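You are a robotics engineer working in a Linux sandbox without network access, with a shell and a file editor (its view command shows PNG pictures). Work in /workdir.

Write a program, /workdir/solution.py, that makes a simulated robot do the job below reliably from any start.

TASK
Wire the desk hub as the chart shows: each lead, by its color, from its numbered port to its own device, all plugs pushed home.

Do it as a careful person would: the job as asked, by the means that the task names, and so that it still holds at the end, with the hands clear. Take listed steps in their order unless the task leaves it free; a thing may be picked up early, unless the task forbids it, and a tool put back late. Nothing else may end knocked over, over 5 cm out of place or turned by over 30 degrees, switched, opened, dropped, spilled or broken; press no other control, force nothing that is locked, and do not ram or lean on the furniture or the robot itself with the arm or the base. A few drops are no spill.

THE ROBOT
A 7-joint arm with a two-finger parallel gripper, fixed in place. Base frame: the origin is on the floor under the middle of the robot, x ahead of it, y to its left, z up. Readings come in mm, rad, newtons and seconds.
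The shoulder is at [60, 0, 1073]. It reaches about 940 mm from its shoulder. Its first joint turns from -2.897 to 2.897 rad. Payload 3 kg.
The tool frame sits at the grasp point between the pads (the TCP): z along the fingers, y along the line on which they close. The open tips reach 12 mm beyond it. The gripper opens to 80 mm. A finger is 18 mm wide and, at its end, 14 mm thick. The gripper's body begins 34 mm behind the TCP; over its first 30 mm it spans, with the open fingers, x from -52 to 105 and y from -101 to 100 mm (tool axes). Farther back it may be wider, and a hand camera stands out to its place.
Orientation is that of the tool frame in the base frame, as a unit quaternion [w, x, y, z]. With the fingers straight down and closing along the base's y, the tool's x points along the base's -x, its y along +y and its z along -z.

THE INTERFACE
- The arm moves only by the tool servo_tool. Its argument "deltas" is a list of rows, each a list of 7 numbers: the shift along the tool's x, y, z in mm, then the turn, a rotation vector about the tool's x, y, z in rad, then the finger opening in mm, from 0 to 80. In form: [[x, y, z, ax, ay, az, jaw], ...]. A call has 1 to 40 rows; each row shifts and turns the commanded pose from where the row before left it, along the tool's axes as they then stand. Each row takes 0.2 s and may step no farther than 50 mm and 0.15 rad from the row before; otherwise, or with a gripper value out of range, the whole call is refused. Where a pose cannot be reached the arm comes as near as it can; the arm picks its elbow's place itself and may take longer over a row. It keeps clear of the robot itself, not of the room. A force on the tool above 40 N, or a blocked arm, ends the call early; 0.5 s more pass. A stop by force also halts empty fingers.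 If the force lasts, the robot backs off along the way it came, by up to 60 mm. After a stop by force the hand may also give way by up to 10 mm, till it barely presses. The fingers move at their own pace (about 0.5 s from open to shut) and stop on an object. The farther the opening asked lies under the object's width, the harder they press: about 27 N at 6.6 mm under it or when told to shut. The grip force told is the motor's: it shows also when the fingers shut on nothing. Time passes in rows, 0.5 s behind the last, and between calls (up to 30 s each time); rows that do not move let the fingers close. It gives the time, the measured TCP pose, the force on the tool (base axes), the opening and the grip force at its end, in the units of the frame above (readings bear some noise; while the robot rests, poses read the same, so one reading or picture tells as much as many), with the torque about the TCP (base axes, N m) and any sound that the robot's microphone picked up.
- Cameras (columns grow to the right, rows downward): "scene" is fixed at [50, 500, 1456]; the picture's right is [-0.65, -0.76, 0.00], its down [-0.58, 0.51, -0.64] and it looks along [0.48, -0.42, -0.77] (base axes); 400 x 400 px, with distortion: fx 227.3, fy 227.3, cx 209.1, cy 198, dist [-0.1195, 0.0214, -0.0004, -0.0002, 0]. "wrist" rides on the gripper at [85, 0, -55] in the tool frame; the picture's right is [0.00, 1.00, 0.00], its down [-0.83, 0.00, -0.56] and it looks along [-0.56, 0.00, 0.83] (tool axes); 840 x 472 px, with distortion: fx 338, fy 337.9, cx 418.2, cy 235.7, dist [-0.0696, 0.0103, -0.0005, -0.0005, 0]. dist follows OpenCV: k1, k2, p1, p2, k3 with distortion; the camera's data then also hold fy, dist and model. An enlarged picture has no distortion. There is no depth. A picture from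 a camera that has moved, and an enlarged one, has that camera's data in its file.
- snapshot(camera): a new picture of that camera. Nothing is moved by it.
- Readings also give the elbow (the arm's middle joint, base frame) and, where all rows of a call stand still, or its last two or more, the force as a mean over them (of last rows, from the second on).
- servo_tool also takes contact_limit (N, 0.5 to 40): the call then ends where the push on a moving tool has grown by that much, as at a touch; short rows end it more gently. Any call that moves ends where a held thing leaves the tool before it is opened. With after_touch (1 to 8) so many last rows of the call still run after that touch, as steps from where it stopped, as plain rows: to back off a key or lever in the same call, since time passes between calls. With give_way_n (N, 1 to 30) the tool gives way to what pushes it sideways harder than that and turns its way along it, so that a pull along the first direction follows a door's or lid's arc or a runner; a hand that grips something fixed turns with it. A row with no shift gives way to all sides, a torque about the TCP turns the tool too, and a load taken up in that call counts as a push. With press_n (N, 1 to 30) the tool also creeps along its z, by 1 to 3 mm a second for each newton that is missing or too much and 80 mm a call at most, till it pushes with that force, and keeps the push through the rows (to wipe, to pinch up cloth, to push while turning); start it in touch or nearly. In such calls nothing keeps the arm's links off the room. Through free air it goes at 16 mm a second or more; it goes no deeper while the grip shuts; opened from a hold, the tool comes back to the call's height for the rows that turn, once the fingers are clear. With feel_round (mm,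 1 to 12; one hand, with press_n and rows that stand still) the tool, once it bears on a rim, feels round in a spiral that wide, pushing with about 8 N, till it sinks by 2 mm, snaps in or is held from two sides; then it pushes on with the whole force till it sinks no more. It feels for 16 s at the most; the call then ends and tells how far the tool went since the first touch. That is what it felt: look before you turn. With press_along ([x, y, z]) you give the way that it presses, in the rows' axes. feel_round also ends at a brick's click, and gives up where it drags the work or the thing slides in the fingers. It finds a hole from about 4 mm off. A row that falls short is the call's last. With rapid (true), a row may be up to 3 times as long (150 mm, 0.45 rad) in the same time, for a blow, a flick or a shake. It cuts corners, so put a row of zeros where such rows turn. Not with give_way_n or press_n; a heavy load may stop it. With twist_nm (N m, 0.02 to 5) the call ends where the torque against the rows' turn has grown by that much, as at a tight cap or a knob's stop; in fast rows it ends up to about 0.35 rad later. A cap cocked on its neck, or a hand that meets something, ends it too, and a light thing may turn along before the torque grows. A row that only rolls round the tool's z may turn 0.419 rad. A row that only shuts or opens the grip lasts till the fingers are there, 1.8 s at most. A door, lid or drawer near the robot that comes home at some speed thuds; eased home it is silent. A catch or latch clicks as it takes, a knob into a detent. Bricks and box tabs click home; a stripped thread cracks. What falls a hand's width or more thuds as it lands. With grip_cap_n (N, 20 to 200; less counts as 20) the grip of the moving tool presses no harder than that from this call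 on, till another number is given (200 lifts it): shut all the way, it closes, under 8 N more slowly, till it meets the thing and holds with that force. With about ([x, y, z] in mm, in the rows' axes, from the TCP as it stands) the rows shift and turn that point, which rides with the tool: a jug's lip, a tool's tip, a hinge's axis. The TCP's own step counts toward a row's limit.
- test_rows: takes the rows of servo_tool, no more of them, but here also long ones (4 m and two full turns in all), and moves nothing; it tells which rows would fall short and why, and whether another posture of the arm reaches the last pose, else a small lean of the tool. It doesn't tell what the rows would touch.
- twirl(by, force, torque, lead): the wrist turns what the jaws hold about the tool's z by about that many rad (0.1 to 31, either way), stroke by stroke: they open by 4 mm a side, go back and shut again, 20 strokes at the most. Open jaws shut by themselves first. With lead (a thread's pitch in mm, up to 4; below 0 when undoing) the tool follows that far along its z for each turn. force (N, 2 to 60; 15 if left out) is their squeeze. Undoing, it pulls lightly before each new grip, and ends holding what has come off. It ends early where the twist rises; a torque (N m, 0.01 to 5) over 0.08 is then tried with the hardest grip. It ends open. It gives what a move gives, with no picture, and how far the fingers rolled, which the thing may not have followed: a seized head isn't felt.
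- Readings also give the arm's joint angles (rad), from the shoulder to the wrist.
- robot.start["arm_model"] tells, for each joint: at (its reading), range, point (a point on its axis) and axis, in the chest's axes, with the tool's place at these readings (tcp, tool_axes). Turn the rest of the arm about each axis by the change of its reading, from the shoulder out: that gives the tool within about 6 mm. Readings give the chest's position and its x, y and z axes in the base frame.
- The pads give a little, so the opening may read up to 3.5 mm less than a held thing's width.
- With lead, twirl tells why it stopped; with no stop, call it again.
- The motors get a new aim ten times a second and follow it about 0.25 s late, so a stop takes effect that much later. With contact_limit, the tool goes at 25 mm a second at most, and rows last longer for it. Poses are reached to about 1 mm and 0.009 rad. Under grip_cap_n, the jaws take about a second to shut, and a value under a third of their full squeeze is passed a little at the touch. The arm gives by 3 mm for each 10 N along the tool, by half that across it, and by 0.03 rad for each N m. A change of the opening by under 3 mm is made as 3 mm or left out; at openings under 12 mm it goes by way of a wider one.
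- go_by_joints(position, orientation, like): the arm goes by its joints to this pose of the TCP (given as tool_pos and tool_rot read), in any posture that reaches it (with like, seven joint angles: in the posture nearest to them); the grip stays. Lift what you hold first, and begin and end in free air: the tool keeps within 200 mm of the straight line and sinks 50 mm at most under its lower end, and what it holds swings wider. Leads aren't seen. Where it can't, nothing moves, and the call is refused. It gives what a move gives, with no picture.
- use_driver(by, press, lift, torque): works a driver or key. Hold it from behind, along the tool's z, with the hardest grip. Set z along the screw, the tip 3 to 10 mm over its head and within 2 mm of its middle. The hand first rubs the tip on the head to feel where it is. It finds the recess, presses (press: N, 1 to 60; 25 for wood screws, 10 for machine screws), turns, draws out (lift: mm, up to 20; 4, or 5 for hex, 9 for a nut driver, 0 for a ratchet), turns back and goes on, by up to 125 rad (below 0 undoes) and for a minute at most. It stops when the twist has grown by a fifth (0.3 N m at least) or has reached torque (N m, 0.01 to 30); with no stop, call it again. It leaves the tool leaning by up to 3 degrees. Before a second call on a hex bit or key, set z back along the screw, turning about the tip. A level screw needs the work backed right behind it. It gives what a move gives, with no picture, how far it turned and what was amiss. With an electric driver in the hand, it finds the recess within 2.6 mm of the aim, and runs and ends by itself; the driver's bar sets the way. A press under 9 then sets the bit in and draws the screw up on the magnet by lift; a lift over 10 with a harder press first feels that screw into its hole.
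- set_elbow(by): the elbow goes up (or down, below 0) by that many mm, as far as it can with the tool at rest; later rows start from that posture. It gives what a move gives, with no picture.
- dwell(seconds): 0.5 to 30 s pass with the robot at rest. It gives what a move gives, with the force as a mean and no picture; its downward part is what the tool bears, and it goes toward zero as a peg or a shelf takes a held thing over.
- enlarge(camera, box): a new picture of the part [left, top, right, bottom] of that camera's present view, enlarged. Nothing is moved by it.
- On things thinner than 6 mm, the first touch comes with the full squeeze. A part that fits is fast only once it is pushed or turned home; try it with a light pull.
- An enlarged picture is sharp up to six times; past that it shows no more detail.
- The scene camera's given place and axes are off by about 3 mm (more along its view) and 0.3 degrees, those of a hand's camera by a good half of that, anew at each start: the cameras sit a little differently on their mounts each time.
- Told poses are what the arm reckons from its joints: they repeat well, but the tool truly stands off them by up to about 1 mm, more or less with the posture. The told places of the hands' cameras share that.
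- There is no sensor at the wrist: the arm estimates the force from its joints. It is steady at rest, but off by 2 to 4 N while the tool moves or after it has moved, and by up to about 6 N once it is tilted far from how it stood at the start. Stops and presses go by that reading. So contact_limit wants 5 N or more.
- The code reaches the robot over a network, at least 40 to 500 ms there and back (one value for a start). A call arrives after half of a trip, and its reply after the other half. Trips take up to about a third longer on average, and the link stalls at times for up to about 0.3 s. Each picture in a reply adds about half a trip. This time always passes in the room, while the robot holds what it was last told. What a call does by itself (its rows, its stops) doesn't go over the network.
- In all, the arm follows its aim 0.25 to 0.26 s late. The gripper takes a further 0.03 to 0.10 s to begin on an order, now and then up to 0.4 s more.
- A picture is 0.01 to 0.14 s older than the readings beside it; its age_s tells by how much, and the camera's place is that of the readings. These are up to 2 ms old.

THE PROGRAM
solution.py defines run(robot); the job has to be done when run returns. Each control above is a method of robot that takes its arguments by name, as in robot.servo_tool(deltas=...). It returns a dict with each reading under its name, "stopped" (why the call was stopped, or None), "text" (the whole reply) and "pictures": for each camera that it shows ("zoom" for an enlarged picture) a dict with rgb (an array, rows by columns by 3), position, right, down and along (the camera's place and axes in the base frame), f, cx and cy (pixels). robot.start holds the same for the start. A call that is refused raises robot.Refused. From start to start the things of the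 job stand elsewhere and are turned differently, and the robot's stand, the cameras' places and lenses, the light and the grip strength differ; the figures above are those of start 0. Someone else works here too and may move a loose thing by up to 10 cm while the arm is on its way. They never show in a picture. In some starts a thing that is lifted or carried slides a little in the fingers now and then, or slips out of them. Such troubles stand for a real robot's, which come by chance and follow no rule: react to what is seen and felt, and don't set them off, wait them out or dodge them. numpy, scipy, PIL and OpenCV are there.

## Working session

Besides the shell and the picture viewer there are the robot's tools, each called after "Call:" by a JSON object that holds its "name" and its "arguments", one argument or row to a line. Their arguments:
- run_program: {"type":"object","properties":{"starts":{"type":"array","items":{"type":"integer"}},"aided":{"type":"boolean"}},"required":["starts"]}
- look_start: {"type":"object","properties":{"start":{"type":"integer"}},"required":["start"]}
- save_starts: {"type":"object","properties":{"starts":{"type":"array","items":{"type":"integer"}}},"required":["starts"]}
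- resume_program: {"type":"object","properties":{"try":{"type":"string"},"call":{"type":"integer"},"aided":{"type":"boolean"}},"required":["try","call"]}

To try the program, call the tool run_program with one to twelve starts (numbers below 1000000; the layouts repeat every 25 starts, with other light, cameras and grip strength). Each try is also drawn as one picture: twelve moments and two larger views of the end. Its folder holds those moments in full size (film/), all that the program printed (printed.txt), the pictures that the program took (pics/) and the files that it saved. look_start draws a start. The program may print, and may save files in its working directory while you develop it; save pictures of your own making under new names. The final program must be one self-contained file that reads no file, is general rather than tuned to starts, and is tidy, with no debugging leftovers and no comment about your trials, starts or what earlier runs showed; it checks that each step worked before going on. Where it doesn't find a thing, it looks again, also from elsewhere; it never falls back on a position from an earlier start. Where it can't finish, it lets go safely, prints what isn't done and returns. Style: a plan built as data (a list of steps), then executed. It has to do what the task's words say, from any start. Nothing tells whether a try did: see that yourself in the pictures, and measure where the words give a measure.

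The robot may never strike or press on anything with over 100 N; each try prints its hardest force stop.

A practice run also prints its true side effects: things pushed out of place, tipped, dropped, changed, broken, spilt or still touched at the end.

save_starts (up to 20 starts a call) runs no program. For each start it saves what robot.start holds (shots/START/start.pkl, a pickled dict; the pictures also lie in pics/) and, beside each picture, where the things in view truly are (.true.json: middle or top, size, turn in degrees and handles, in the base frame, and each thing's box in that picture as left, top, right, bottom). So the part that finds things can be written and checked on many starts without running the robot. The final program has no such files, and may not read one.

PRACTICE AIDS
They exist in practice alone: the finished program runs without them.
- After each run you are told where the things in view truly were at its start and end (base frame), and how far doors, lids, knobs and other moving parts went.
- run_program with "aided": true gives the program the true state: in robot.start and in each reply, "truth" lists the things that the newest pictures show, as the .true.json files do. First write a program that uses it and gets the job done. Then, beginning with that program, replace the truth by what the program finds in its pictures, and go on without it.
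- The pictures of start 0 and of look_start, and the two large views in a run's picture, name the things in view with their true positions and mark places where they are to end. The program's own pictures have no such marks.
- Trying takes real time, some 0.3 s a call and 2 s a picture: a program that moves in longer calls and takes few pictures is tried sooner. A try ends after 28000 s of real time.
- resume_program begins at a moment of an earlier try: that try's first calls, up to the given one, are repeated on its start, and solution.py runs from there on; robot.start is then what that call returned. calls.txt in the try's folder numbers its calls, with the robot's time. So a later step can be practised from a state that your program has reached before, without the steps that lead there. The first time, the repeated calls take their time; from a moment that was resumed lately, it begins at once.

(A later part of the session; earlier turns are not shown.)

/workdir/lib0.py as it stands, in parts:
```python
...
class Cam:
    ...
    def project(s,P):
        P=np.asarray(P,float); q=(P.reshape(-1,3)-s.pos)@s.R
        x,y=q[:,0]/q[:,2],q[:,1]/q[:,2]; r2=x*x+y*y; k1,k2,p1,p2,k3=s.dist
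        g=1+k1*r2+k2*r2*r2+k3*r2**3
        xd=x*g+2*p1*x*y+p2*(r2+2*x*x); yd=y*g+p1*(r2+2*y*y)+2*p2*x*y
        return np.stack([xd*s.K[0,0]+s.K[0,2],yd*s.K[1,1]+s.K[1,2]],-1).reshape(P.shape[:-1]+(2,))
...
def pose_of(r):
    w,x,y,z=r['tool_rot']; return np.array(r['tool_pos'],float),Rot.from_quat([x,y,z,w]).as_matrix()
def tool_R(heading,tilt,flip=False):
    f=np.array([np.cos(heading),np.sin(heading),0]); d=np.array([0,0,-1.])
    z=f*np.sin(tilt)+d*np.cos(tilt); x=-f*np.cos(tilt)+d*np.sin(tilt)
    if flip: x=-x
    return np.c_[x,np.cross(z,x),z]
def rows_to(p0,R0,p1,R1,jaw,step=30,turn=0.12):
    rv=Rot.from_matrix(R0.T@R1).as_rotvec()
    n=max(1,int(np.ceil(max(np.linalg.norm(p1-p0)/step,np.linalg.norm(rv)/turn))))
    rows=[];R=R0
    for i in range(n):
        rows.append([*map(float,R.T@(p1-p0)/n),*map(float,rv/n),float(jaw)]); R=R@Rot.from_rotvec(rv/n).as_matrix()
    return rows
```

Call:
{"name": "run_program", "arguments": {
  "starts": [0]
}}

```text
start 0: the program ran to its end; ended at 21 s after 18 calls; force stops 0; side effects: none; picture: runs/005_start0/film.png
truly, at the start (base frame, mm): red lead middle [448.0, 278.0, 743.0]; red wide plug middle [567.0, 308.0, 745.0], turned -63.0 degrees; red small plug middle [538.0, 361.0, 745.0], turned -63.0 degrees; yellow lead middle [272.0, 464.0, 742.0]; yellow wide plug middle [396.0, 464.0, 745.0], turned -76.0 degrees; yellow small plug middle [380.0, 522.0, 745.0], turned -76.0 degrees; white lead middle [370.0, 258.0, 743.0]; white wide plug middle [459.0, 344.0, 746.0], turned -32.0 degrees; white small plug middle [408.0, 376.0, 745.0], turned -32.0 degrees; green lead middle [700.0, 22.0, 742.0]; green wide plug middle [800.0, 102.0, 745.0], turned -81.0 degrees; green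 small plug middle [808.0, 42.0, 745.0], turned -81.0 degrees; orange lead middle [615.0, 176.0, 742.0]; orange wide plug middle [647.0, 295.0, 745.0], turned -29.0 degrees; orange small plug middle [699.0, 265.0, 745.0], turned -29.0 degrees; blue lead middle [616.0, 36.0, 742.0]
truly, at the end (base frame, mm): red lead middle [448.0, 278.0, 743.0]; red wide plug middle [567.0, 308.0, 745.0], turned -63.0 degrees; red small plug middle [538.0, 361.0, 745.0], turned -63.0 degrees; yellow lead middle [272.0, 464.0, 742.0]; yellow wide plug middle [396.0, 464.0, 745.0], turned -76.0 degrees; yellow small plug middle [380.0, 522.0, 745.0], turned -76.0 degrees; white lead middle [370.0, 258.0, 743.0]; white wide plug middle [459.0, 344.0, 746.0], turned -32.0 degrees; white small plug middle [408.0, 376.0, 745.0], turned -32.0 degrees; green lead middle [700.0, 22.0, 742.0]; green wide plug middle [800.0, 102.0, 745.0], turned -81.0 degrees; green small plug middle [808.0, 42.0, 745.0], turned -81.0 degrees; orange lead middle [615.0, 176.0, 742.0]; orange wide plug middle [647.0, 295.0, 745.0], turned -29.0 degrees; orange small plug middle [699.0, 265.0, 745.0], turned -29.0 degrees; blue lead middle [616.0, 36.0, 742.0]
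go [ 420.  330. 1130.] [419.7, 330.5, 1130.3] None [0.438, -0.028, 0.106, 1.958, 0.483, 1.576, -0.691] 3.5 []
go [ 420.  330. 1130.] [420.8, 329.6, 1129.8] None [0.436, -0.03, 0.105, 1.963, 0.489, 1.571, -0.686] 4.3 []
go [ 420.  330. 1130.] [419.3, 329.8, 1130.4] None [0.414, -0.028, 0.129, 1.958, 0.485, 1.581, 0.888] 7.8 []
go [ 420.  330. 1130.] [420.1, 330.0, 1130.2] None [0.415, -0.03, 0.131, 1.958, 0.478, 1.574, 0.878] 8.5 []
go [ 420.  330. 1130.] [420.0, 330.0, 1130.4] None [0.414, -0.03, 0.129, 1.96, 0.487, 1.576, 0.888] 9.9 []
go [ 420.  330. 1130.] [419.9, 330.1, 1129.6] None [0.414, -0.026, 0.129, 1.958, 0.483, 1.578, 0.881] 10.6 []
go [ 420.  330. 1130.] [420.3, 330.0, 1129.8] None [0.415, -0.031, 0.124, 1.965, 0.49, 1.569, 0.096] 12.7 []
go [ 420.  330. 1130.] [420.3, 330.0, 1130.1] None [0.415, -0.031, 0.124, 1.963, 0.49, 1.571, 0.096] 13.4 []
go [ 420.  330. 1130.] [419.9, 330.1, 1130.4] None [0.426, -0.026, 0.12, 1.955, 0.478, 1.58, -1.475] 16.9 []
go [ 420.  330. 1130.] [419.9, 330.1, 1130.4] None [0.424, -0.028, 0.119, 1.958, 0.482, 1.574, -1.468] 17.6 []
go [ 420.  330. 1130.] [420.0, 329.5, 1129.9] None [0.428, -0.033, 0.113, 1.967, 0.489, 1.569, -2.262] 19.7 []
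go [ 420.  330. 1130.] [420.5, 330.4, 1129.9] None [0.428, -0.03, 0.115, 1.962, 0.489, 1.571, -2.257] 20.4 []
```

```bash
cd /workdir; python3 - <<'E'
from lib0 import *
log=pickle.load(open('runs/005_start0/log.pkl','rb'))
ims=[]
for t,pic,p,R in log:
    c=Cam(pic); im=cv2.resize(pic['rgb'][:,:,::-1],None,fx=1.6,fy=1.6,interpolation=cv2.INTER_CUBIC)
    im=(255*(im/255.)**0.6).astype(np.uint8)
    if t==0:
        for x in range(-60,121,20):
            for z in range(-140,21,20):
                uv=c.project(p+R@[x,0,z])*1.6
                cv2.circle(im,tuple(int(a) for a in uv),2,(0,0,255) if x==0 or z==0 else (0,255,0),-1)
    ims.append(cv2.resize(im,(640,640)))
cv2.imwrite('view/a.png',np.vstack([np.hstack(ims[:3]),np.hstack(ims[3:])]))
E
```

```text
(no output)
```

View /workdir/view/a.png

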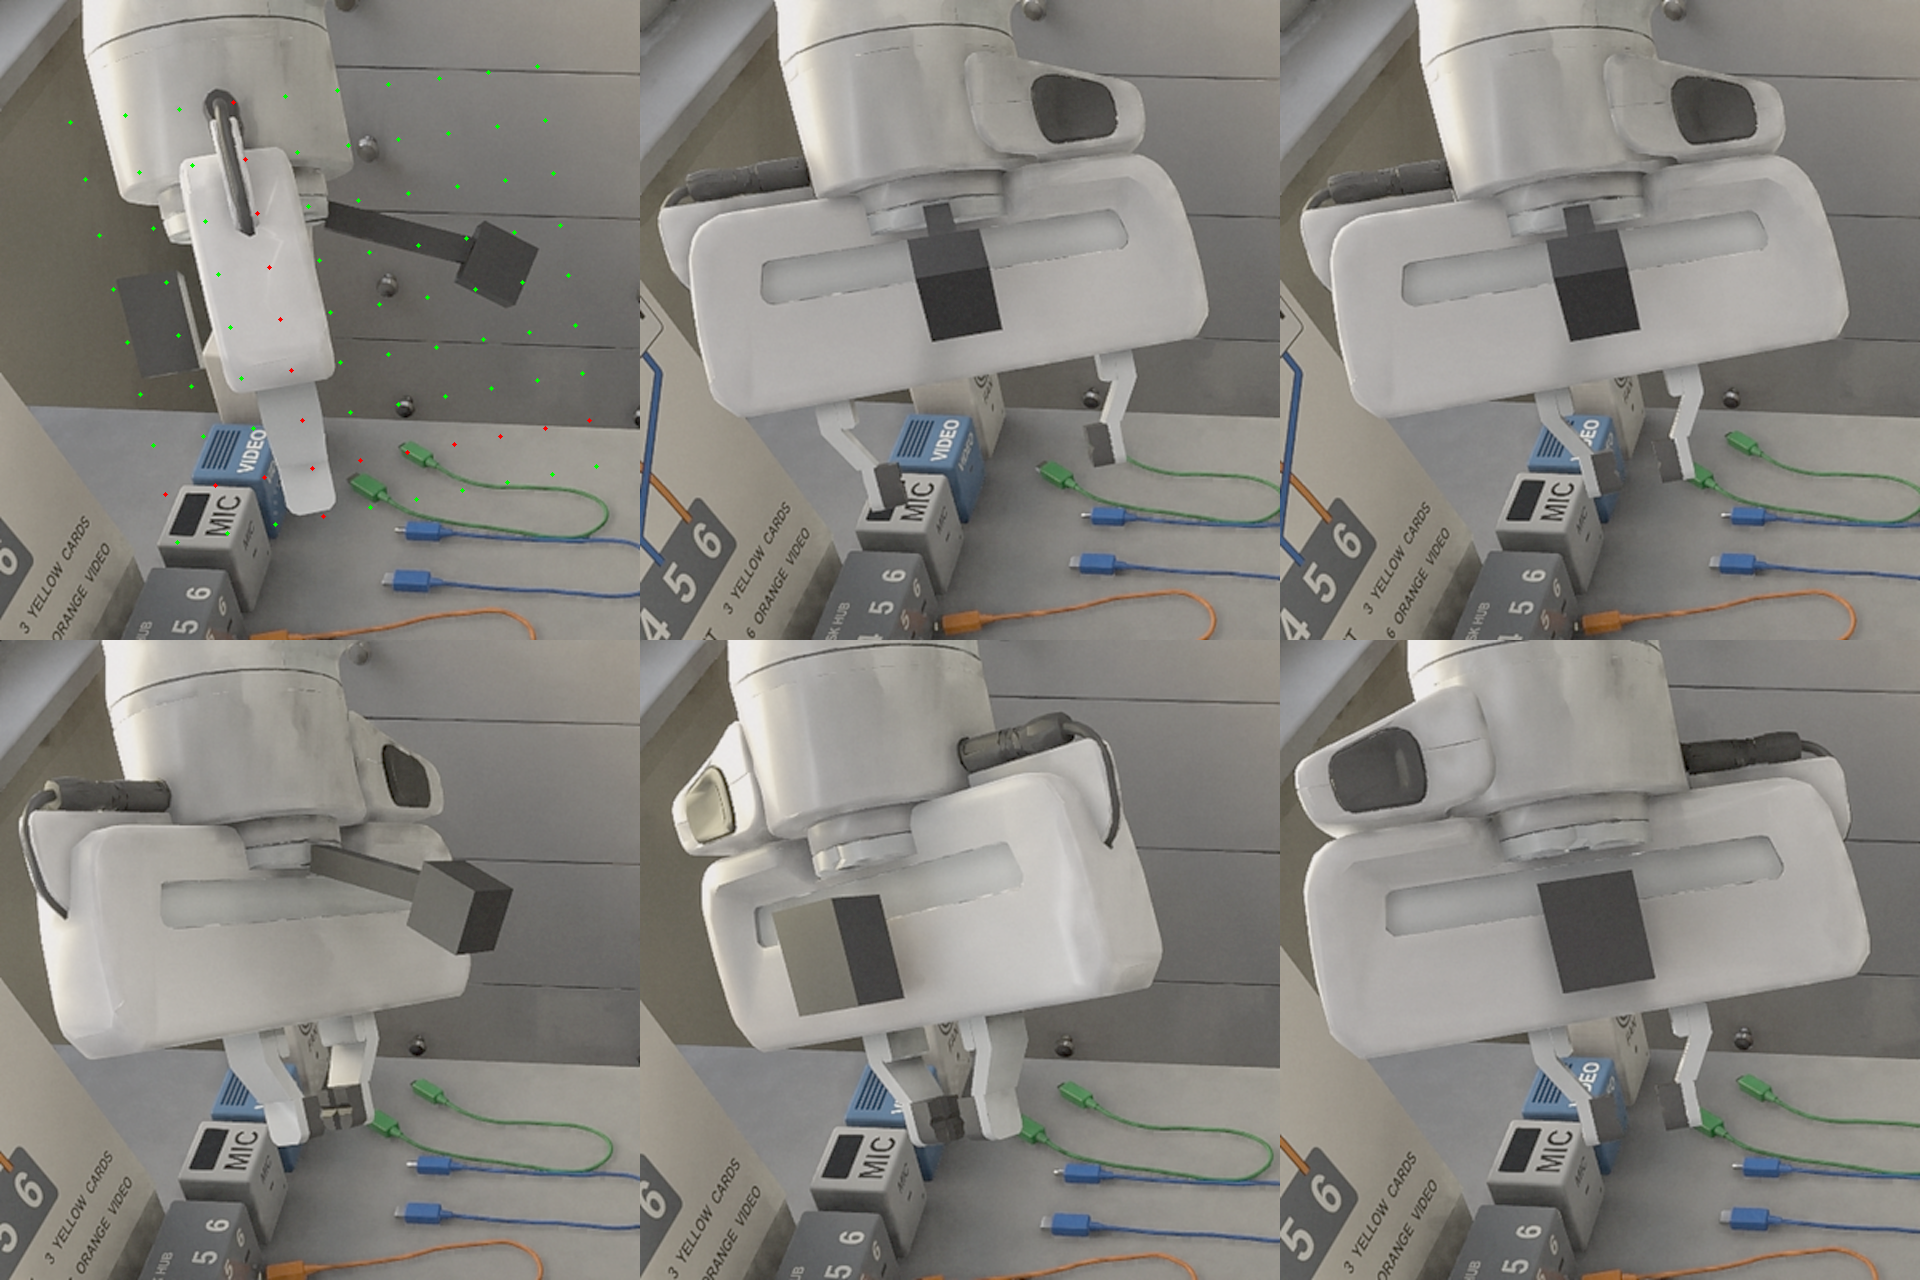

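```bash
cd /workdir; cat > explib.py <<'E'
U=np.array([0,0,1.])
def hv(h): return np.array([np.cos(h),np.sin(h),0.])
class X:
    def __init__(s,robot):
        s.robot=robot; s.r=robot.start; s.log=[]; s.jaw=80
    def pose(s): return pose_of(s.r)
    def rep(s,tag):
        r=s.r; print(tag,r['tool_pos'],'F',r['force'],'w',r['width'],r['gripper_force'],'stop',r['stopped'],'t',r['clock'],{k:v for k,v in r.items() if k not in ('stopped','text','clock','tool_pos','tool_rot','force','wrist_torque','width','gripper_force','joint angles','elbow','chest position','chest axes','pictures','truth',"joints allow a turn about the tool's z of")})
    def go(s,p,R=None,jaw=None,step=30,tag='go',**kw):
        if jaw is not None: s.jaw=jaw
        p0,R0=s.pose(); R=R0 if R is None else R
        rows=rows_to(p0,R0,np.array(p,float),R,s.jaw,step=step)
        for i in range(0,len(rows),40):
            s.r=s.robot.servo_tool(deltas=rows[i:i+40],**kw)
        p1,R1=s.pose()
        s.rep(f'{tag} err {np.round(p1-p,1)} {np.round(Rot.from_matrix(R1@R.T).as_rotvec(),3)}')
    def grip(s,jaw,**kw):
        s.jaw=jaw; s.r=s.robot.servo_tool(deltas=[[0,0,0,0,0,0,jaw]],**kw); s.rep('grip')
    def dwell(s,t=0.5):
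        s.r=s.robot.dwell(seconds=t); s.rep('dwell')
    def snap(s,tag,box=None,camera='wrist'):
        r=s.robot.enlarge(camera=camera,box=box) if box else s.robot.snapshot(camera=camera)
        s.log.append((tag,list(r['pictures'].values())[0],s.pose(),r.get('truth')))
        return r
    def truth(s,name):
        for c in('wrist','scene'):
            for t in s.robot.snapshot(camera=c)['truth']:
                if t['name']==name: return t
    def save(s): pickle.dump(s.log,open('log.pkl','wb'))
E
cat > exp3.py <<'E'
def run(robot):
    x=X(robot)
    h=np.radians(44.9); O=np.array([646.7,350,740.]); f=hv(h); l=hv(h+np.pi/2)
    th=np.radians(20)
    x.go(O-120*f+85*l+150*U,tool_R(h,th),30)
    P=O-80*f+85*l+60*U; R=tool_R(h,th)
    x.go(P,R); x.dwell(); x.dwell()
    for i in range(3): x.go(P,R); x.dwell()
    for d in (0.3,0.3,0.3,0.3,0.3,-0.3,-0.3,-0.3,-0.3,-0.3,0,0,0,1,1,-1,-1,0):
        x.r=robot.servo_tool(deltas=[[0,d,0,0,0,0,30]]); print(d,np.round(R.T@(x.pose()[0]-P),2),x.r['force'])
    c=np.array([567,308,745.]); hp=np.radians(27); a=hv(hp)
    G=c-4*a; G[2]=740+15.5
    Rg=tool_R(hp,th)
    x.go(G+60*U,Rg); x.snap('pre60'); x.go(G+25*U,Rg); x.snap('pre25')
    x.go(G,Rg,step=8); x.dwell(); x.snap('at'); x.snap('atz',[300,250,540,385])
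    x.grip(0); x.dwell(); x.snap('held'); x.snap('heldz',[300,250,540,385])
    x.go(G+40*U,Rg,step=10); x.snap('lift'); x.snap('liftz',[300,250,540,385])
    print(x.truth('red wide plug'))
    P=O-55*f+85*l+(36+10)*U
    x.go(P+15*U,R,step=10); x.snap('above'); x.snap('abovez',[300,250,540,385])
    x.go(P,R,step=10); x.go(P,R); x.snap('front'); x.snap('frontz',[300,250,540,385])
    print(x.truth('red wide plug'))
    for i in range(14):
        x.go(P+f*(20+1.5*i),R,step=5,contact_limit=15); print(np.round([np.dot(x.r['force'],v) for v in (f,l,U)],1),np.round([(x.pose()[0]-O)@v for v in (f,l,U)],1))
        if x.r['stopped']: print(x.r['text'])
        if -np.dot(x.r['force'],f)>25: break
    x.snap('in'); x.snap('inz',[300,250,540,385])
    print(x.truth('red wide plug'))
    x.grip(28); x.go(x.pose()[0]+50*U-20*f,R); x.snap('end'); x.snap('endz',[300,200,540,335])
    x.save()
E
cat lib0.py explib.py exp3.py > solution.py
cat > show.py <<'E'
import sys,pickle,cv2,numpy as np,glob
run=sys.argv[1]; tags=sys.argv[2:]
log=pickle.load(open(glob.glob(f'runs/{run}*/log.pkl')[0],'rb'))
ims=[]
for e in log:
    if tags and e[0] not in tags: continue
    im=e[1]['rgb'][:,:,::-1]
    if im.shape[1]>400: im=cv2.rotate(im,cv2.ROTATE_180)
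    k=min(630/im.shape[1],354/im.shape[0]); im=cv2.resize(im,None,fx=k,fy=k,interpolation=cv2.INTER_AREA)
    o=np.zeros((356,632,3),np.uint8); o[:im.shape[0],:im.shape[1]]=im
    cv2.putText(o,str(e[0]),(5,20),0,.6,(0,255,255),2); ims.append(o)
while len(ims)%3: ims.append(np.zeros_like(ims[0]))
cv2.imwrite('view/a.png',np.vstack([np.hstack(ims[i:i+3]) for i in range(0,len(ims),3)]))
E
```

```text
(no output)
```

Call:
{"name": "run_program", "arguments": {
  "starts": [0],
  "aided": true
}}

```text
start 0: the program ran to its end; ended at 54 s after 73 calls; force stops 0; side effects: none; picture: runs/006_start0/film.png
truly, at the start (base frame, mm): red lead middle [448.0, 278.0, 743.0]; red wide plug middle [567.0, 308.0, 745.0], turned -63.0 degrees; red small plug middle [538.0, 361.0, 745.0], turned -63.0 degrees; yellow lead middle [272.0, 464.0, 742.0]; yellow wide plug middle [396.0, 464.0, 745.0], turned -76.0 degrees; yellow small plug middle [380.0, 522.0, 745.0], turned -76.0 degrees; white lead middle [370.0, 258.0, 743.0]; white wide plug middle [459.0, 344.0, 746.0], turned -32.0 degrees; white small plug middle [408.0, 376.0, 745.0], turned -32.0 degrees; green lead middle [700.0, 22.0, 742.0]; green wide plug middle [800.0, 102.0, 745.0], turned -81.0 degrees; green small plug middle [808.0, 42.0, 745.0], turned -81.0 degrees; orange lead middle [615.0, 176.0, 742.0]; orange wide plug middle [647.0, 295.0, 745.0], turned -29.0 degrees; orange small plug middle [699.0, 265.0, 745.0], turned -29.0 degrees; blue lead middle [616.0, 36.0, 742.0]
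truly, at the end (base frame, mm): red lead middle [476.0, 302.0, 752.0]; red wide plug middle [577.0, 400.0, 776.0], turned -45.0 degrees; red small plug middle [538.0, 361.0, 745.0], turned -64.0 degrees; yellow lead middle [272.0, 464.0, 742.0]; yellow wide plug middle [396.0, 464.0, 745.0], turned -76.0 degrees; yellow small plug middle [380.0, 522.0, 745.0], turned -76.0 degrees; white lead middle [370.0, 257.0, 742.0]; white wide plug middle [459.0, 344.0, 746.0], turned -31.0 degrees; white small plug middle [408.0, 376.0, 745.0], turned -32.0 degrees; orange lead middle [615.0, 176.0, 742.0]; orange wide plug middle [647.0, 295.0, 745.0], turned -29.0 degrees; orange small plug middle [699.0, 265.0, 745.0], turned -29.0 degrees; blue lead middle [616.0, 36.0, 742.0]; wiring chart middle [713.0, 507.0, 912.0], turned -48.0 degrees
1.9] w 16.3 27.1 stop None t 40.9 {}
[0.3 0.  1.9] [-35.   85.1  45.8]
go err [-0.6 -0.2 -0.3] [-0.001 -0.004 -0.001] [562.4, 386.4, 785.7] F [1.0, 0.0, 1.8] w 16.3 26.5 stop None t 41.6 {}
[ 0.7 -0.7  1.8] [-34.   85.3  45.7]
go err [-0.2 -0.   0.6] [ 0.001 -0.003 -0.   ] [563.8, 387.6, 786.6] F [1.2, 0.8, 0.6] w 16.3 27.0 stop None t 42.4 {}
[ 1.4 -0.3  0.6] [-32.2  85.2  46.6]
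go err [ 0.2 -0.1 -0.6] [ 0.004  0.005 -0.002] [565.3, 388.6, 785.4] F [1.1, 1.1, 0.8] w 16.3 26.9 stop None t 43.1 {}
[1.6 0.  0.8] [-30.4  84.8  45.4]
go err [-0.1 -0.2  0.5] [-0.001 -0.004 -0.001] [566.1, 389.5, 786.5] F [1.2, 1.2, 0.5] w 16.3 27.0 stop None t 43.9 {}
[1.7 0.  0.5] [-29.2  84.9  46.5]
go err [-0.   0.3 -0.4] [ 0.001 -0.003 -0.   ] [567.2, 391.1, 785.6] F [0.1, 0.2, 1.7] w 16.3 26.3 stop None t 44.6 {}
[0.2 0.1 1.7] [-27.3  85.2  45.6]
go err [-0.3 -0.4 -0.3] [-0.002  0.007  0.004] [568.0, 391.5, 785.7] F [-1.3, 0.7, 1.2] w 16.3 26.7 stop None t 45.4 {}
[-0.4  1.4  1.2] [-26.5  84.9  45.7]
go err [-0.4 -0.7 -0.1] [-0.004  0.008  0.002] [568.9, 392.2, 785.9] F [-2.6, -2.4, 0.0] w 16.3 27.0 stop None t 46.2 {}
[-3.5  0.1  0. ] [-25.3  84.8  45.9]
go err [-0.9 -0.7 -0.3] [-0.003 -0.004 -0.005] [569.5, 393.3, 785.7] F [-5.2, -4.6, 0.8] w 16.3 26.9 stop None t 46.9 {}
[-6.9  0.4  0.8] [-24.1  85.2  45.7]
go err [-0.8 -1.5 -0.5] [0.006 0.003 0.004] [570.7, 393.5, 785.5] F [-9.2, -6.7, 2.2] w 16.3 26.7 stop None t 47.7 {}
[-11.2   1.7   2.2] [-23.1  84.5  45.5]
go err [ 0.3 -0.1 -0.3] [-0.007  0.    -0.002] [572.8, 396.0, 785.7] F [-8.0, -6.6, -0.1] w 16.3 26.5 stop None t 48.4 {'heard': 'snap'}
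[-10.3   1.   -0.1] [-19.9  84.7  45.7]
go err [-0.2 -0.1 -0.4] [-0.001 -0.004 -0.002] [573.4, 397.1, 785.6] F [-8.0, -7.4, 0.7] w 16.3 27.0 stop None t 49.2 {}
[-10.9   0.4   0.7] [-18.7  85.1  45.6]
go err [-1.1 -1.2 -0.2] [0.003 0.006 0.003] [573.6, 397.0, 785.8] F [-10.9, -11.9, 0.5] w 16.3 27.2 stop None t 50.0 {}
[-16.1  -0.7   0.5] [-18.6  84.9  45.8]
go err [-2.1 -2.2 -0.3] [-0.001  0.     0.002] [573.6, 397.1, 785.7] F [-16.5, -17.6, 2.5] w 16.3 27.5 stop None t 50.7 {}
[-24.1  -0.8   2.5] [-18.5  85.   45.7]
{'name': 'red wide plug', 'centre': [577.0, 400.0, 776.0], 'size': [17.0, 11.0, 49.0], 'yaw': -45.0, 'tilt': 90, 'foot_top_z': [770.0, 782.0]}
grip [573.5, 397.0, 785.7] F [0.4, 0.2, 1.2] w 28.2 0.1 stop None t 52.4 {'mean force': [0.38, 0.04, 1.15]}
go err [4.7 6.5 1.9] [ 0.006 -0.007 -0.007] [564.0, 389.4, 837.6] F [2.8, 3.0, 0.7] w 28.2 0.1 stop None t 53.3 {}
```

```bash
cd /workdir; head -52 runs/006_start0/printed.txt | cut -c1-220; python3 show.py 006
```

```text
go err [ 0.3 -0.   0.7] [-0.005  0.001 -0.001] [502.0, 325.5, 890.7] F [2.6, 1.4, -0.1] w 30.4 0.1 stop None t 3.6 {}
go err [-0.2  1.1 -0.5] [ 0.001 -0.001  0.002] [529.8, 354.8, 799.5] F [2.4, 0.4, 1.7] w 30.4 0.0 stop None t 4.9 {}
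dwell [529.6, 354.3, 799.3] F [2.7, 0.5, 1.7] w 30.4 0.1 stop None t 6.0 {'mean force': [2.65, 0.43, 1.7]}
dwell [529.7, 354.3, 799.3] F [2.6, 0.4, 1.7] w 30.4 0.1 stop None t 7.0 {'mean force': [2.64, 0.43, 1.7]}
go err [-0.6  0.3  0.4] [ 0.002 -0.     0.   ] [529.4, 354.0, 800.4] F [2.8, 0.3, 1.1] w 30.4 0.2 stop None t 7.8 {}
dwell [529.5, 354.0, 800.4] F [2.9, 0.3, 1.1] w 30.4 0.0 stop None t 8.8 {'mean force': [2.9, 0.29, 1.05]}
go err [-0.  -0.2  0.4] [ 0.002 -0.     0.   ] [530.0, 353.5, 800.4] F [2.3, 0.5, 1.0] w 30.4 0.0 stop None t 9.6 {}
dwell [530.0, 353.5, 800.4] F [2.3, 0.4, 1.0] w 30.4 0.0 stop None t 10.7 {'mean force': [2.3, 0.43, 1.06]}
go err [ 0.2 -0.4 -0.4] [ 0.002 -0.002  0.   ] [530.2, 353.3, 799.6] F [2.7, 0.2, 1.4] w 30.4 0.1 stop None t 11.4 {}
dwell [530.2, 353.3, 799.6] F [2.8, 0.2, 1.3] w 30.4 0.1 stop None t 12.5 {'mean force': [2.74, 0.21, 1.33]}
0.3 [ 0.32 -0.43  0.31] [2.7, 0.2, 1.3]
0.3 [ 0.32 -0.43  0.31] [2.7, 0.2, 1.4]
0.3 [0.49 0.7  0.36] [2.9, 0.6, 1.5]
0.3 [0.42 0.63 0.38] [2.9, 0.6, 1.5]
0.3 [0.42 0.63 0.38] [2.9, 0.6, 1.6]
-0.3 [0.42 0.63 0.38] [3.0, 0.6, 1.5]
-0.3 [0.42 0.63 0.38] [2.9, 0.6, 1.5]
-0.3 [0.42 0.63 0.38] [2.9, 0.6, 1.5]
-0.3 [ 0.39 -0.57  0.5 ] [2.8, 0.4, 1.7]
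-0.3 [ 0.45 -0.5   0.47] [2.8, 0.5, 1.7]
0 [ 0.45 -0.5   0.47] [2.8, 0.5, 1.7]
0 [ 0.45 -0.5   0.47] [2.8, 0.5, 1.7]
0 [ 0.45 -0.5   0.47] [2.8, 0.5, 1.7]
1 [0.66 0.49 0.61] [3.0, 0.0, 1.5]
1 [0.52 1.55 0.45] [3.4, 0.8, 1.9]
-1 [0.15 0.63 0.48] [2.8, 1.2, 2.3]
-1 [ 0.19 -0.15  0.36] [2.2, 1.7, 2.1]
0 [ 0.22 -0.15  0.45] [2.3, 1.8, 2.1]
go err [0.4 0.  0.6] [0.004 0.004 0.003] [563.8, 306.2, 816.1] F [1.4, 1.4, 1.4] w 30.4 0.1 stop None t 27.3 {}
go err [-0.2  0.  -0.1] [-0.004 -0.003 -0.003] [563.2, 306.2, 780.4] F [3.6, 0.6, 0.9] w 30.4 0.2 stop None t 28.4 {}
go err [-0.   0.2 -0.1] [-0.004 -0.003 -0.003] [563.4, 306.4, 755.4] F [2.7, 1.9, 0.9] w 30.4 0.2 stop None t 29.8 {}
dwell [563.4, 306.4, 755.5] F [2.7, 1.9, 0.9] w 30.4 0.1 stop None t 30.9 {'mean force': [2.7, 1.94, 0.85]}
grip [563.8, 305.9, 755.2] F [2.5, 1.4, 0.2] w 16.3 27.1 stop None t 32.0 {'mean force': [2.55, 1.75, 0.47]}
dwell [563.7, 306.0, 755.2] F [2.5, 1.5, 0.2] w 16.3 26.7 stop None t 33.1 {'mean force': [2.57, 1.45, 0.22]}
go err [ 0.2 -0.1  0. ] [-0.001 -0.001  0.002] [563.6, 306.1, 795.5] F [3.2, 1.5, -1.0] w 16.3 27.0 stop None t 34.9 {}
{'name': 'red wide plug', 'centre': [567.0, 308.0, 786.0], 'size': [17.0, 11.0, 49.0], 'yaw': -63.0, 'tilt': 90, 'foot_top_z': [780.0, 791.0]}
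go err [-0.6 -0.2 -0.3] [-0.004 -0.    -0.003] [547.1, 371.2, 800.7] F [2.8, 0.8, 0.1] w 16.3 27.4 stop None t 37.1 {}
go err [0.1 0.8 0.5] [-0.002 -0.     0.006] [547.8, 372.2, 786.5] F [2.6, 1.4, 1.3] w 16.3 26.6 stop None t 38.3 {}
go err [ 0.3 -0.1 -0.1] [ 0.005 -0.003 -0.002] [548.0, 371.3, 785.9] F [3.0, 1.8, 1.3] w 16.3 27.0 stop None t 39.2 {}
{'name': 'red wide plug', 'centre': [551.0, 374.0, 776.0], 'size': [17.0, 11.0, 49.0], 'yaw': -45.0, 'tilt': 90, 'foot_top_z': [770.0, 782.0]}
go err [-0.1  0.1 -0.2] [-0.001  0.005 -0.   ] [561.8, 385.6, 785.8] F [0.2, 0.2, 1.9] w 16.3 27.1 stop None t 40.9 {}
[0.3 0.  1.9] [-35.   85.1  45.8]
go err [-0.6 -0.2 -0.3] [-0.001 -0.004 -0.001] [562.4, 386.4, 785.7] F [1.0, 0.0, 1.8] w 16.3 26.5 stop None t 41.6 {}
[ 0.7 -0.7  1.8] [-34.   85.3  45.7]
go err [-0.2 -0.   0.6] [ 0.001 -0.003 -0.   ] [563.8, 387.6, 786.6] F [1.2, 0.8, 0.6] w 16.3 27.0 stop None t 42.4 {}
[ 1.4 -0.3  0.6] [-32.2  85.2  46.6]
go err [ 0.2 -0.1 -0.6] [ 0.004  0.005 -0.002] [565.3, 388.6, 785.4] F [1.1, 1.1, 0.8] w 16.3 26.9 stop None t 43.1 {}
[1.6 0.  0.8] [-30.4  84.8  45.4]
go err [-0.1 -0.2  0.5] [-0.001 -0.004 -0.001] [566.1, 389.5, 786.5] F [1.2, 1.2, 0.5] w 16.3 27.0 stop None t 43.9 {}
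[1.7 0.  0.5] [-29.2  84.9  46.5]
go err [-0.   0.3 -0.4] [ 0.001 -0.003 -0.   ] [567.2, 391.1, 785.6] F [0.1, 0.2, 1.7] w 16.3 26.3 stop None t 44.6 {}
[0.2 0.1 1.7] [-27.3  85.2  45.6]
```

View /workdir/view/a.png

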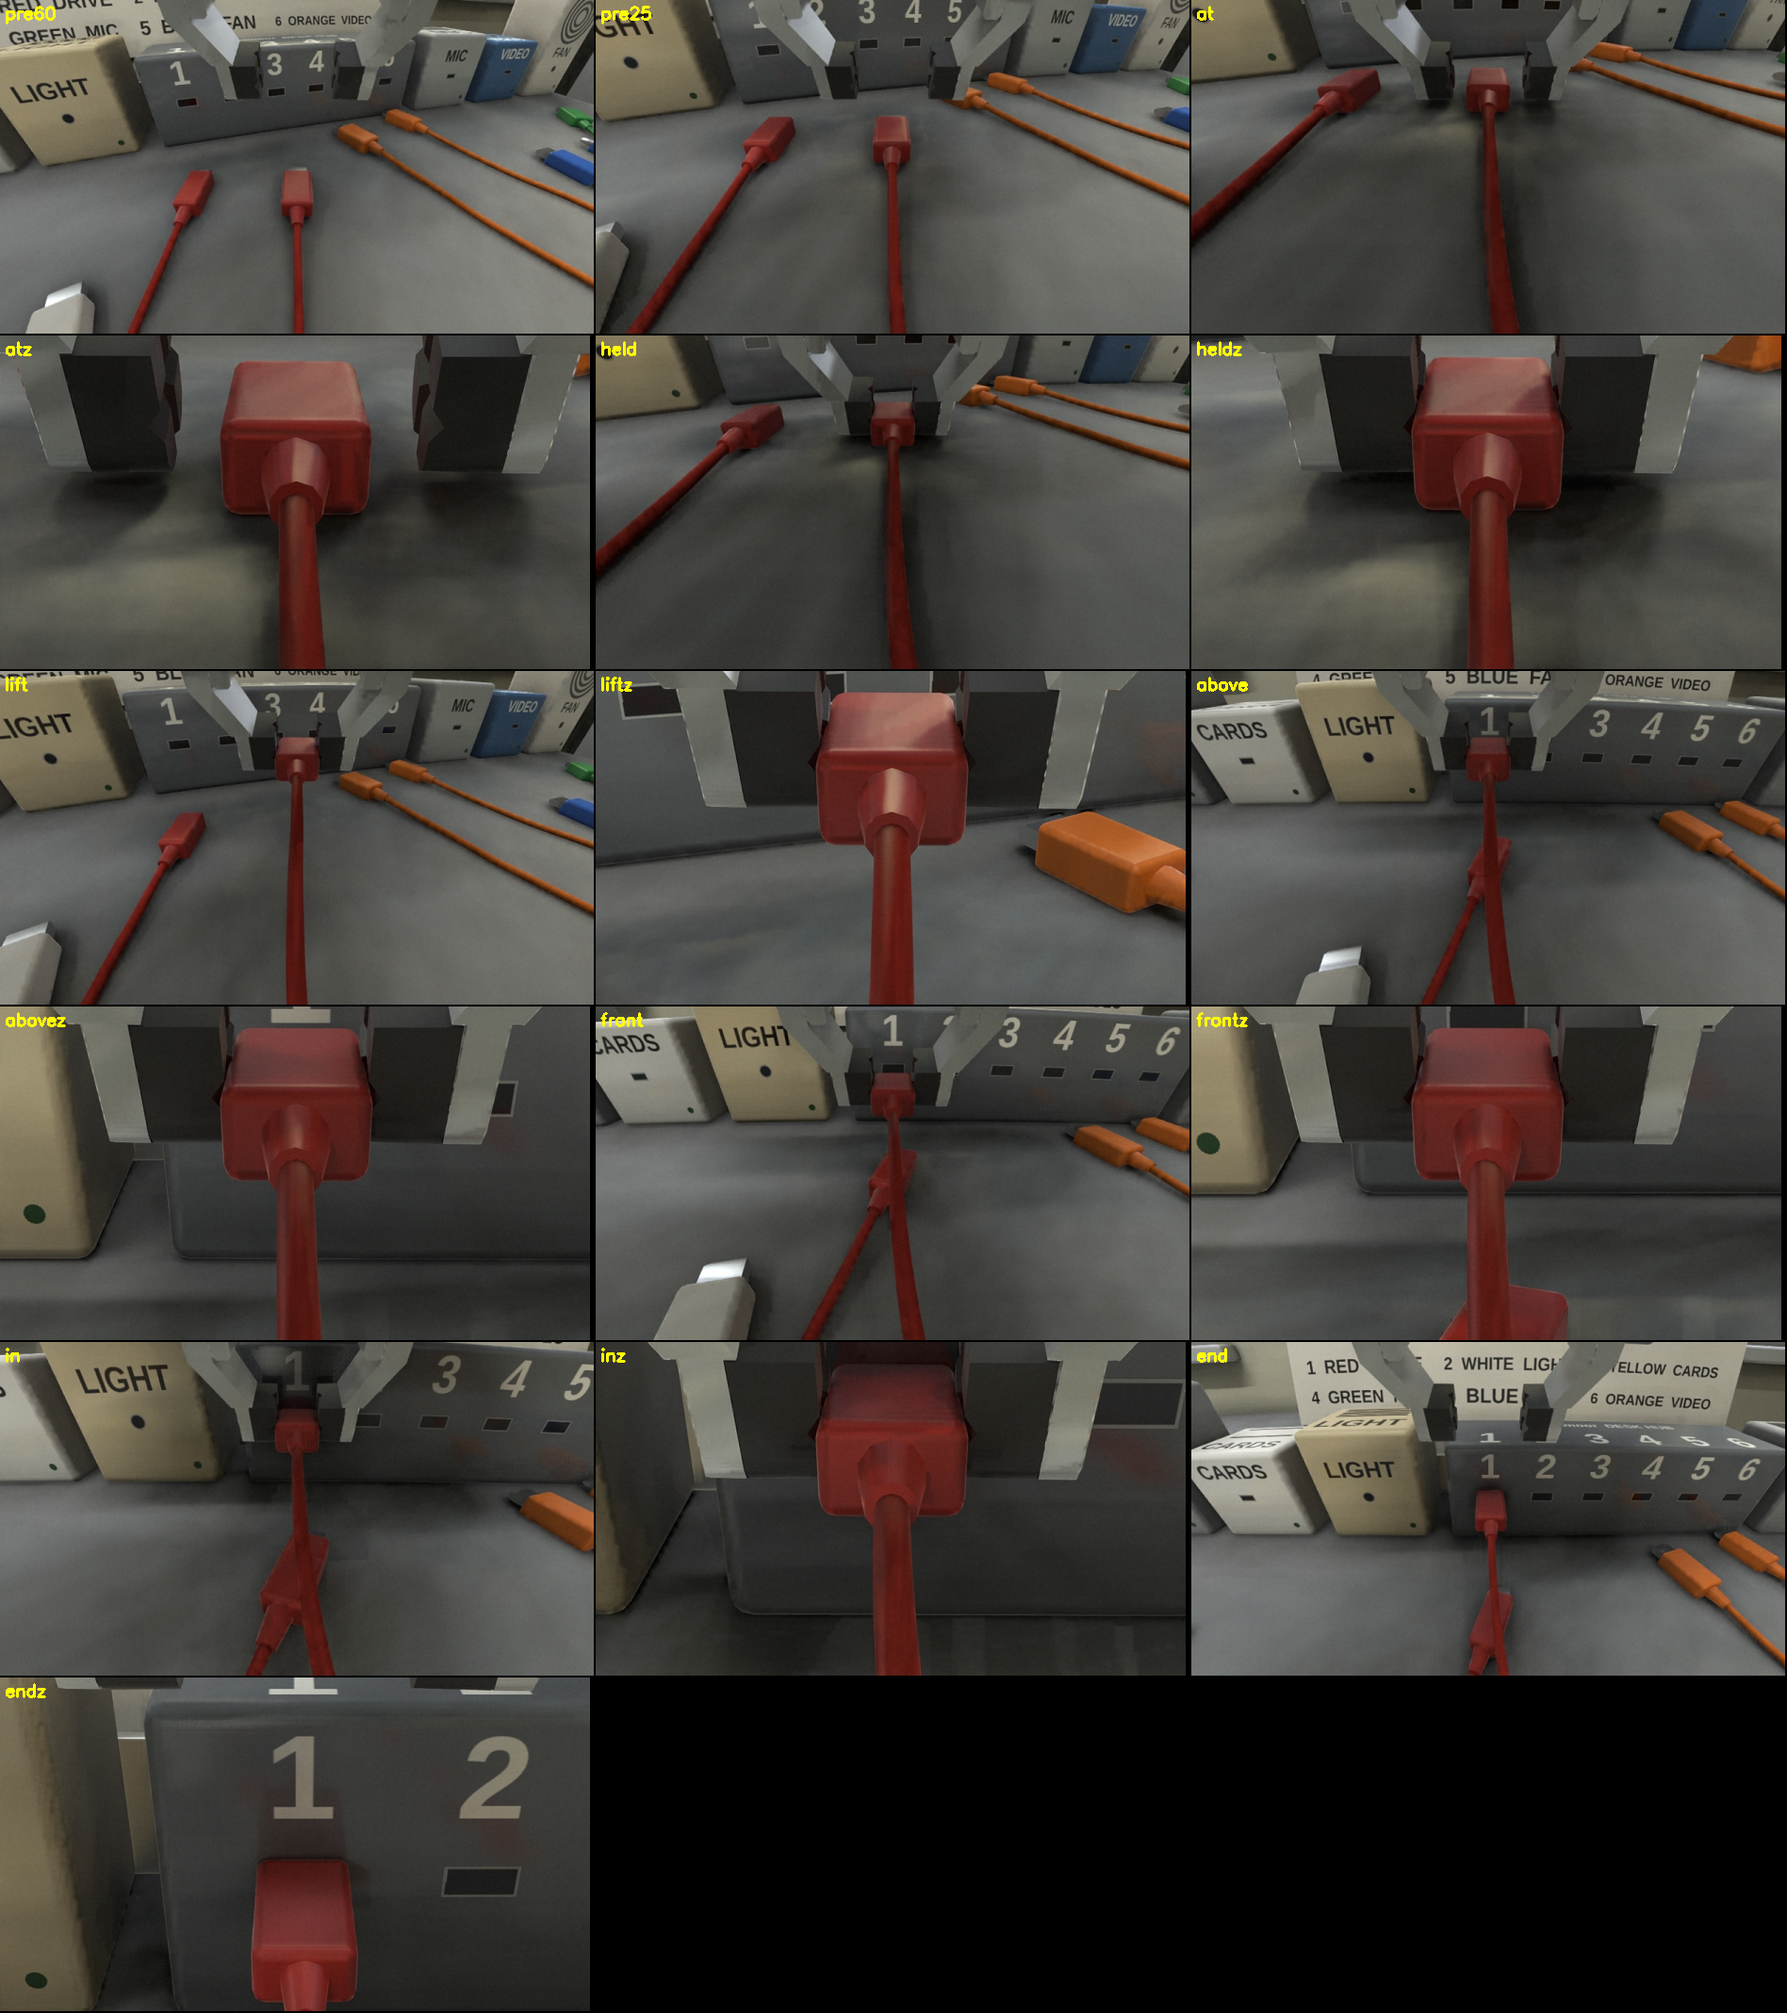

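```bash
cd /workdir; cat > explib.py <<'E'
U=np.array([0,0,1.])
def hv(h): return np.array([np.cos(h),np.sin(h),0.])
class X:
    def __init__(s,robot):
        s.robot=robot; s.r=robot.start; s.log=[]; s.jaw=80; s.cmd=s.pose(); s.quiet=False
    def pose(s): return pose_of(s.r)
    def rep(s,tag):
        r=s.r
        if not s.quiet or r['stopped'] or 'heard' in r: print(tag,r['tool_pos'],'F',r['force'],'w',r['width'],r['gripper_force'],'stop',r['stopped'],'t',r['clock'],{k:v for k,v in r.items() if k not in ('stopped','text','clock','tool_pos','tool_rot','force','wrist_torque','width','gripper_force','joint angles','elbow','chest position','chest axes','pictures','truth',"joints allow a turn about the tool's z of")})
    def go(s,p,R=None,jaw=None,step=30,tag='go',**kw):
        if jaw is not None: s.jaw=jaw
        p0,R0=s.cmd; R=R0 if R is None else R
        rows=rows_to(p0,R0,np.array(p,float),R,s.jaw,step=step)
        for i in range(0,len(rows),40):
            s.r=s.robot.servo_tool(deltas=rows[i:i+40],**kw)
        s.cmd=(np.array(p,float),R)
        p1,R1=s.pose()
        if s.r['stopped']: s.cmd=(p1,R1)
        s.rep(f'{tag} err {np.round(p1-p,1)} {np.round(Rot.from_matrix(R1@R.T).as_rotvec(),3)}')
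    def grip(s,jaw,**kw):
        s.jaw=jaw; s.r=s.robot.servo_tool(deltas=[[0,0,0,0,0,0,jaw]],**kw); s.rep('grip')
    def dwell(s,t=0.5):
        s.r=s.robot.dwell(seconds=t); s.rep('dwell')
    def snap(s,tag,box=None,camera='wrist'):
        r=s.robot.enlarge(camera=camera,box=box) if box else s.robot.snapshot(camera=camera)
        s.log.append((tag,list(r['pictures'].values())[0],s.pose(),r.get('truth')))
        return r
    def truth(s,name):
        for c in('wrist','scene'):
            for t in s.robot.snapshot(camera=c)['truth']:
                if t['name']==name: return t
    def save(s): pickle.dump(s.log,open('log.pkl','wb'))
E
cat > exp4.py <<'E'
def run(robot):
    x=X(robot)
    h=np.radians(44.9); O=np.array([646.7,350,740.]); f=hv(h); l=hv(h+np.pi/2)
    th=np.radians(20); R=tool_R(h,th); B=np.array([f,l,U])
    x.go(O-120*f+85*l+150*U,tool_R(h,th),30)
    def test(c,yaw,L,y,name):
        x.quiet=False
        c=np.array(c,float); hp=np.radians(yaw+90); a=hv(hp)
        G=c+(L/2-28.5)*a; G[2]=740+15.5; Rg=tool_R(hp,th)
        x.go(G+70*U,Rg,30); x.go(G,Rg,step=12); x.grip(0); x.go(G+50*U,Rg,step=12)
        P=O-36*f+y*l+46*U
        x.go(P-20*f+15*U,R,step=15); x.go(P,R,step=10)
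        x.quiet=True
        offs=[(0,0)]+[(d,0) for d in (-4,-3,-2,-1,1,2,3,4)]+[(0,d) for d in (-4,-3,-2,-1,1,2,3,4)]
        for dy,dz in offs:
            Q=P+dy*l+dz*U
            x.go(Q,R); a0=B@(x.pose()[0]-O)-[0,y,46]; F0=np.array(x.r['force'])
            x.go(Q+12*f,R,step=3)
            print(name,dy,dz,'from',a0.round(1),'to',(B@(x.pose()[0]-O)-[0,y,46]).round(1),'F',(B@(np.array(x.r['force'])-F0)).round(1))
            x.go(Q,R,step=4)
        x.quiet=False
        x.go(P,R); x.snap(name+'front',[300,250,540,385])
        x.go(P+26*f,R,step=3,contact_limit=28); print(B@(x.pose()[0]-O),B@x.r['force']); print(x.r['text'][:200])
        x.go(x.cmd[0],R,tag='zero'); print(B@(x.pose()[0]-O),B@x.r['force'])
        x.go(x.cmd[0]-3*f,R,tag='back3'); print(B@(x.pose()[0]-O),B@x.r['force'])
        x.grip(26); print(B@(x.pose()[0]-O)); x.go(x.cmd[0]+60*U-30*f,R); x.snap(name+'end')
        print(x.truth(name))
    test([567,308,745.],-63,49,85,'red wide plug')
    test([380,522,745.],-76,46,252,'yellow small plug')
    test([408,376,745.],-32,50,164.5,'white small plug')
    x.save()
E
cat lib0.py explib.py exp4.py > solution.py
```

```text
(no output)
```

Call:
{"name": "run_program", "arguments": {
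  "starts": [0],
  "aided": true
}}

```text
start 0: the program ran to its end; ended at 225 s after 199 calls; force stops 0; side effects: none; picture: runs/007_start0/film.png
truly, at the start (base frame, mm): red lead middle [448.0, 278.0, 743.0]; red wide plug middle [567.0, 308.0, 745.0], turned -63.0 degrees; red small plug middle [538.0, 361.0, 745.0], turned -63.0 degrees; yellow lead middle [272.0, 464.0, 742.0]; yellow wide plug middle [396.0, 464.0, 745.0], turned -76.0 degrees; yellow small plug middle [380.0, 522.0, 745.0], turned -76.0 degrees; white lead middle [370.0, 258.0, 743.0]; white wide plug middle [459.0, 344.0, 746.0], turned -32.0 degrees; white small plug middle [408.0, 376.0, 745.0], turned -32.0 degrees; green lead middle [700.0, 22.0, 742.0]; green wide plug middle [800.0, 102.0, 745.0], turned -81.0 degrees; green small plug middle [808.0, 42.0, 745.0], turned -81.0 degrees; orange lead middle [615.0, 176.0, 742.0]; orange wide plug middle [647.0, 295.0, 745.0], turned -29.0 degrees; orange small plug middle [699.0, 265.0, 745.0], turned -29.0 degrees; blue lead middle [616.0, 36.0, 742.0]
truly, at the end (base frame, mm): red lead middle [478.0, 301.0, 752.0]; red wide plug middle [577.0, 399.0, 777.0], turned -45.0 degrees; red small plug middle [539.0, 362.0, 745.0], turned -67.0 degrees; yellow lead middle [357.0, 420.0, 750.0]; yellow wide plug middle [427.0, 468.0, 745.0], turned -24.0 degrees; yellow small plug middle [457.0, 518.0, 776.0], turned -45.0 degrees; white lead middle [403.0, 344.0, 750.0]; white wide plug middle [460.0, 344.0, 746.0], turned -24.0 degrees; white small plug middle [520.0, 457.0, 775.0], turned -45.0 degrees; orange lead middle [615.0, 176.0, 742.0]; orange wide plug middle [647.0, 295.0, 745.0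], turned -29.0 degrees; orange small plug middle [699.0, 265.0, 745.0], turned -29.0 degrees; wiring chart middle [713.0, 507.0, 912.0], turned -48.0 degrees
-36.1   3.7   2.9] F [-8.5  0.8  1.7]
white small plug 4 0 from [-46.    3.9   2.9] to [-36.3   4.5   2.4] F [-9.5 -0.9  2.5]
white small plug 0 -4 from [-45.8  -0.1  -1.2] to [-35.8   0.8  -0.6] F [-7.  -1.4  1.1]
white small plug 0 -3 from [-45.3   0.2   0.1] to [-35.4   0.5   0.4] F [-9.2 -0.6  2.2]
white small plug 0 -2 from [-45.1  -0.1   1.4] to [-34.6   0.7   0.9] F [-8.2 -0.3  1.7]
white small plug 0 -1 from [-44.6   0.    2.7] to [-33.7   0.8   1.9] F [-5.  -0.4  1.1]
white small plug 0 1 from [-44.7   0.    4.5] to [-35.    0.7   3.5] F [-7.  -0.1  0.2]
white small plug 0 2 from [-44.3   0.2   6. ] to [-35.    0.7   3.7] F [-8.1 -0.8  0.6]
white small plug 0 3 from [-44.4   0.    6.3] to [-35.9   0.6   5.9] F [-13.2   0.3   2.3]
white small plug 0 4 from [-43.8   0.3   7.7] to [-35.9   0.7   7. ] F [-12.3  -0.4   2.2]
go err [-5.5 -5.1  3.5] [-0.004 -0.    -0.003] [499.6, 436.0, 789.5] F [3.3, 1.7, 1.2] w 13.0 26.5 stop None t 217.9 {}
go err [-12.  -11.6   2.2] [-0.012  0.009  0.003] [511.5, 447.9, 788.2] F [-0.7, -2.9, 0.1] w 13.0 27.3 stop stopped in row 9: the force on the tool changed by as much as was asked; the commanded pose now lies on the row's line, as far along as the tool got t 220.8 {'heard': 'snap', 'stopped in row 9': "the force on the tool changed by as much as was asked; the commanded pose now lies on the row's line, as far along as the tool got"}
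[-26.66271929 164.78030647  48.2       ] [-2.54286544 -1.56007543  0.1       ]
clock: 220.8
tool_pos: [511.5, 447.9, 788.2]
tool_rot: [0.154, -0.378, 0.911, 0.063]
force: [-0.7, -2.9, 0.1]
wrist_torque: [0.08, 0.18, 0.03]
width: 13.0
gripper_force: 27.3
joint angles: [0.744, 0.6
zero err [-0.4  0.2 -0.6] [ 0.003 -0.002 -0.004] [511.1, 448.1, 787.6] F [0.8, 0.0, -4.0] w 13.0 27.2 stop None t 221.5 {}
[-26.80488091 165.20432306  47.6       ] [ 0.56667187 -0.56469726 -4.        ]
back3 err [ 1.7  2.3 -0.5] [ 0.007 -0.007 -0.004] [511.1, 448.1, 787.7] F [5.9, 5.1, -6.5] w 13.0 26.6 stop None t 222.3 {}
[-26.80488091 165.20432306  47.7       ] [ 7.77915005 -0.55210909 -6.5       ]
grip [511.2, 448.2, 787.8] F [1.6, 0.8, 0.1] w 26.0 0.0 stop None t 223.8 {'mean force': [1.39, 0.45, -0.17]}
[-26.66345977 165.20456989  47.8       ]
go err [ 0.1 -0.3  1.1] [ 0.008 -0.009 -0.004] [488.2, 424.3, 849.3] F [2.1, 2.2, -1.2] w 26.0 0.1 stop None t 225.0 {}
{'name': 'white small plug', 'centre': [520.0, 457.0, 775.0], 'size': [14.0, 11.0, 50.0], 'yaw': -45.0, 'tilt': 92, 'foot_top_z': [769.0, 782.0]}
```

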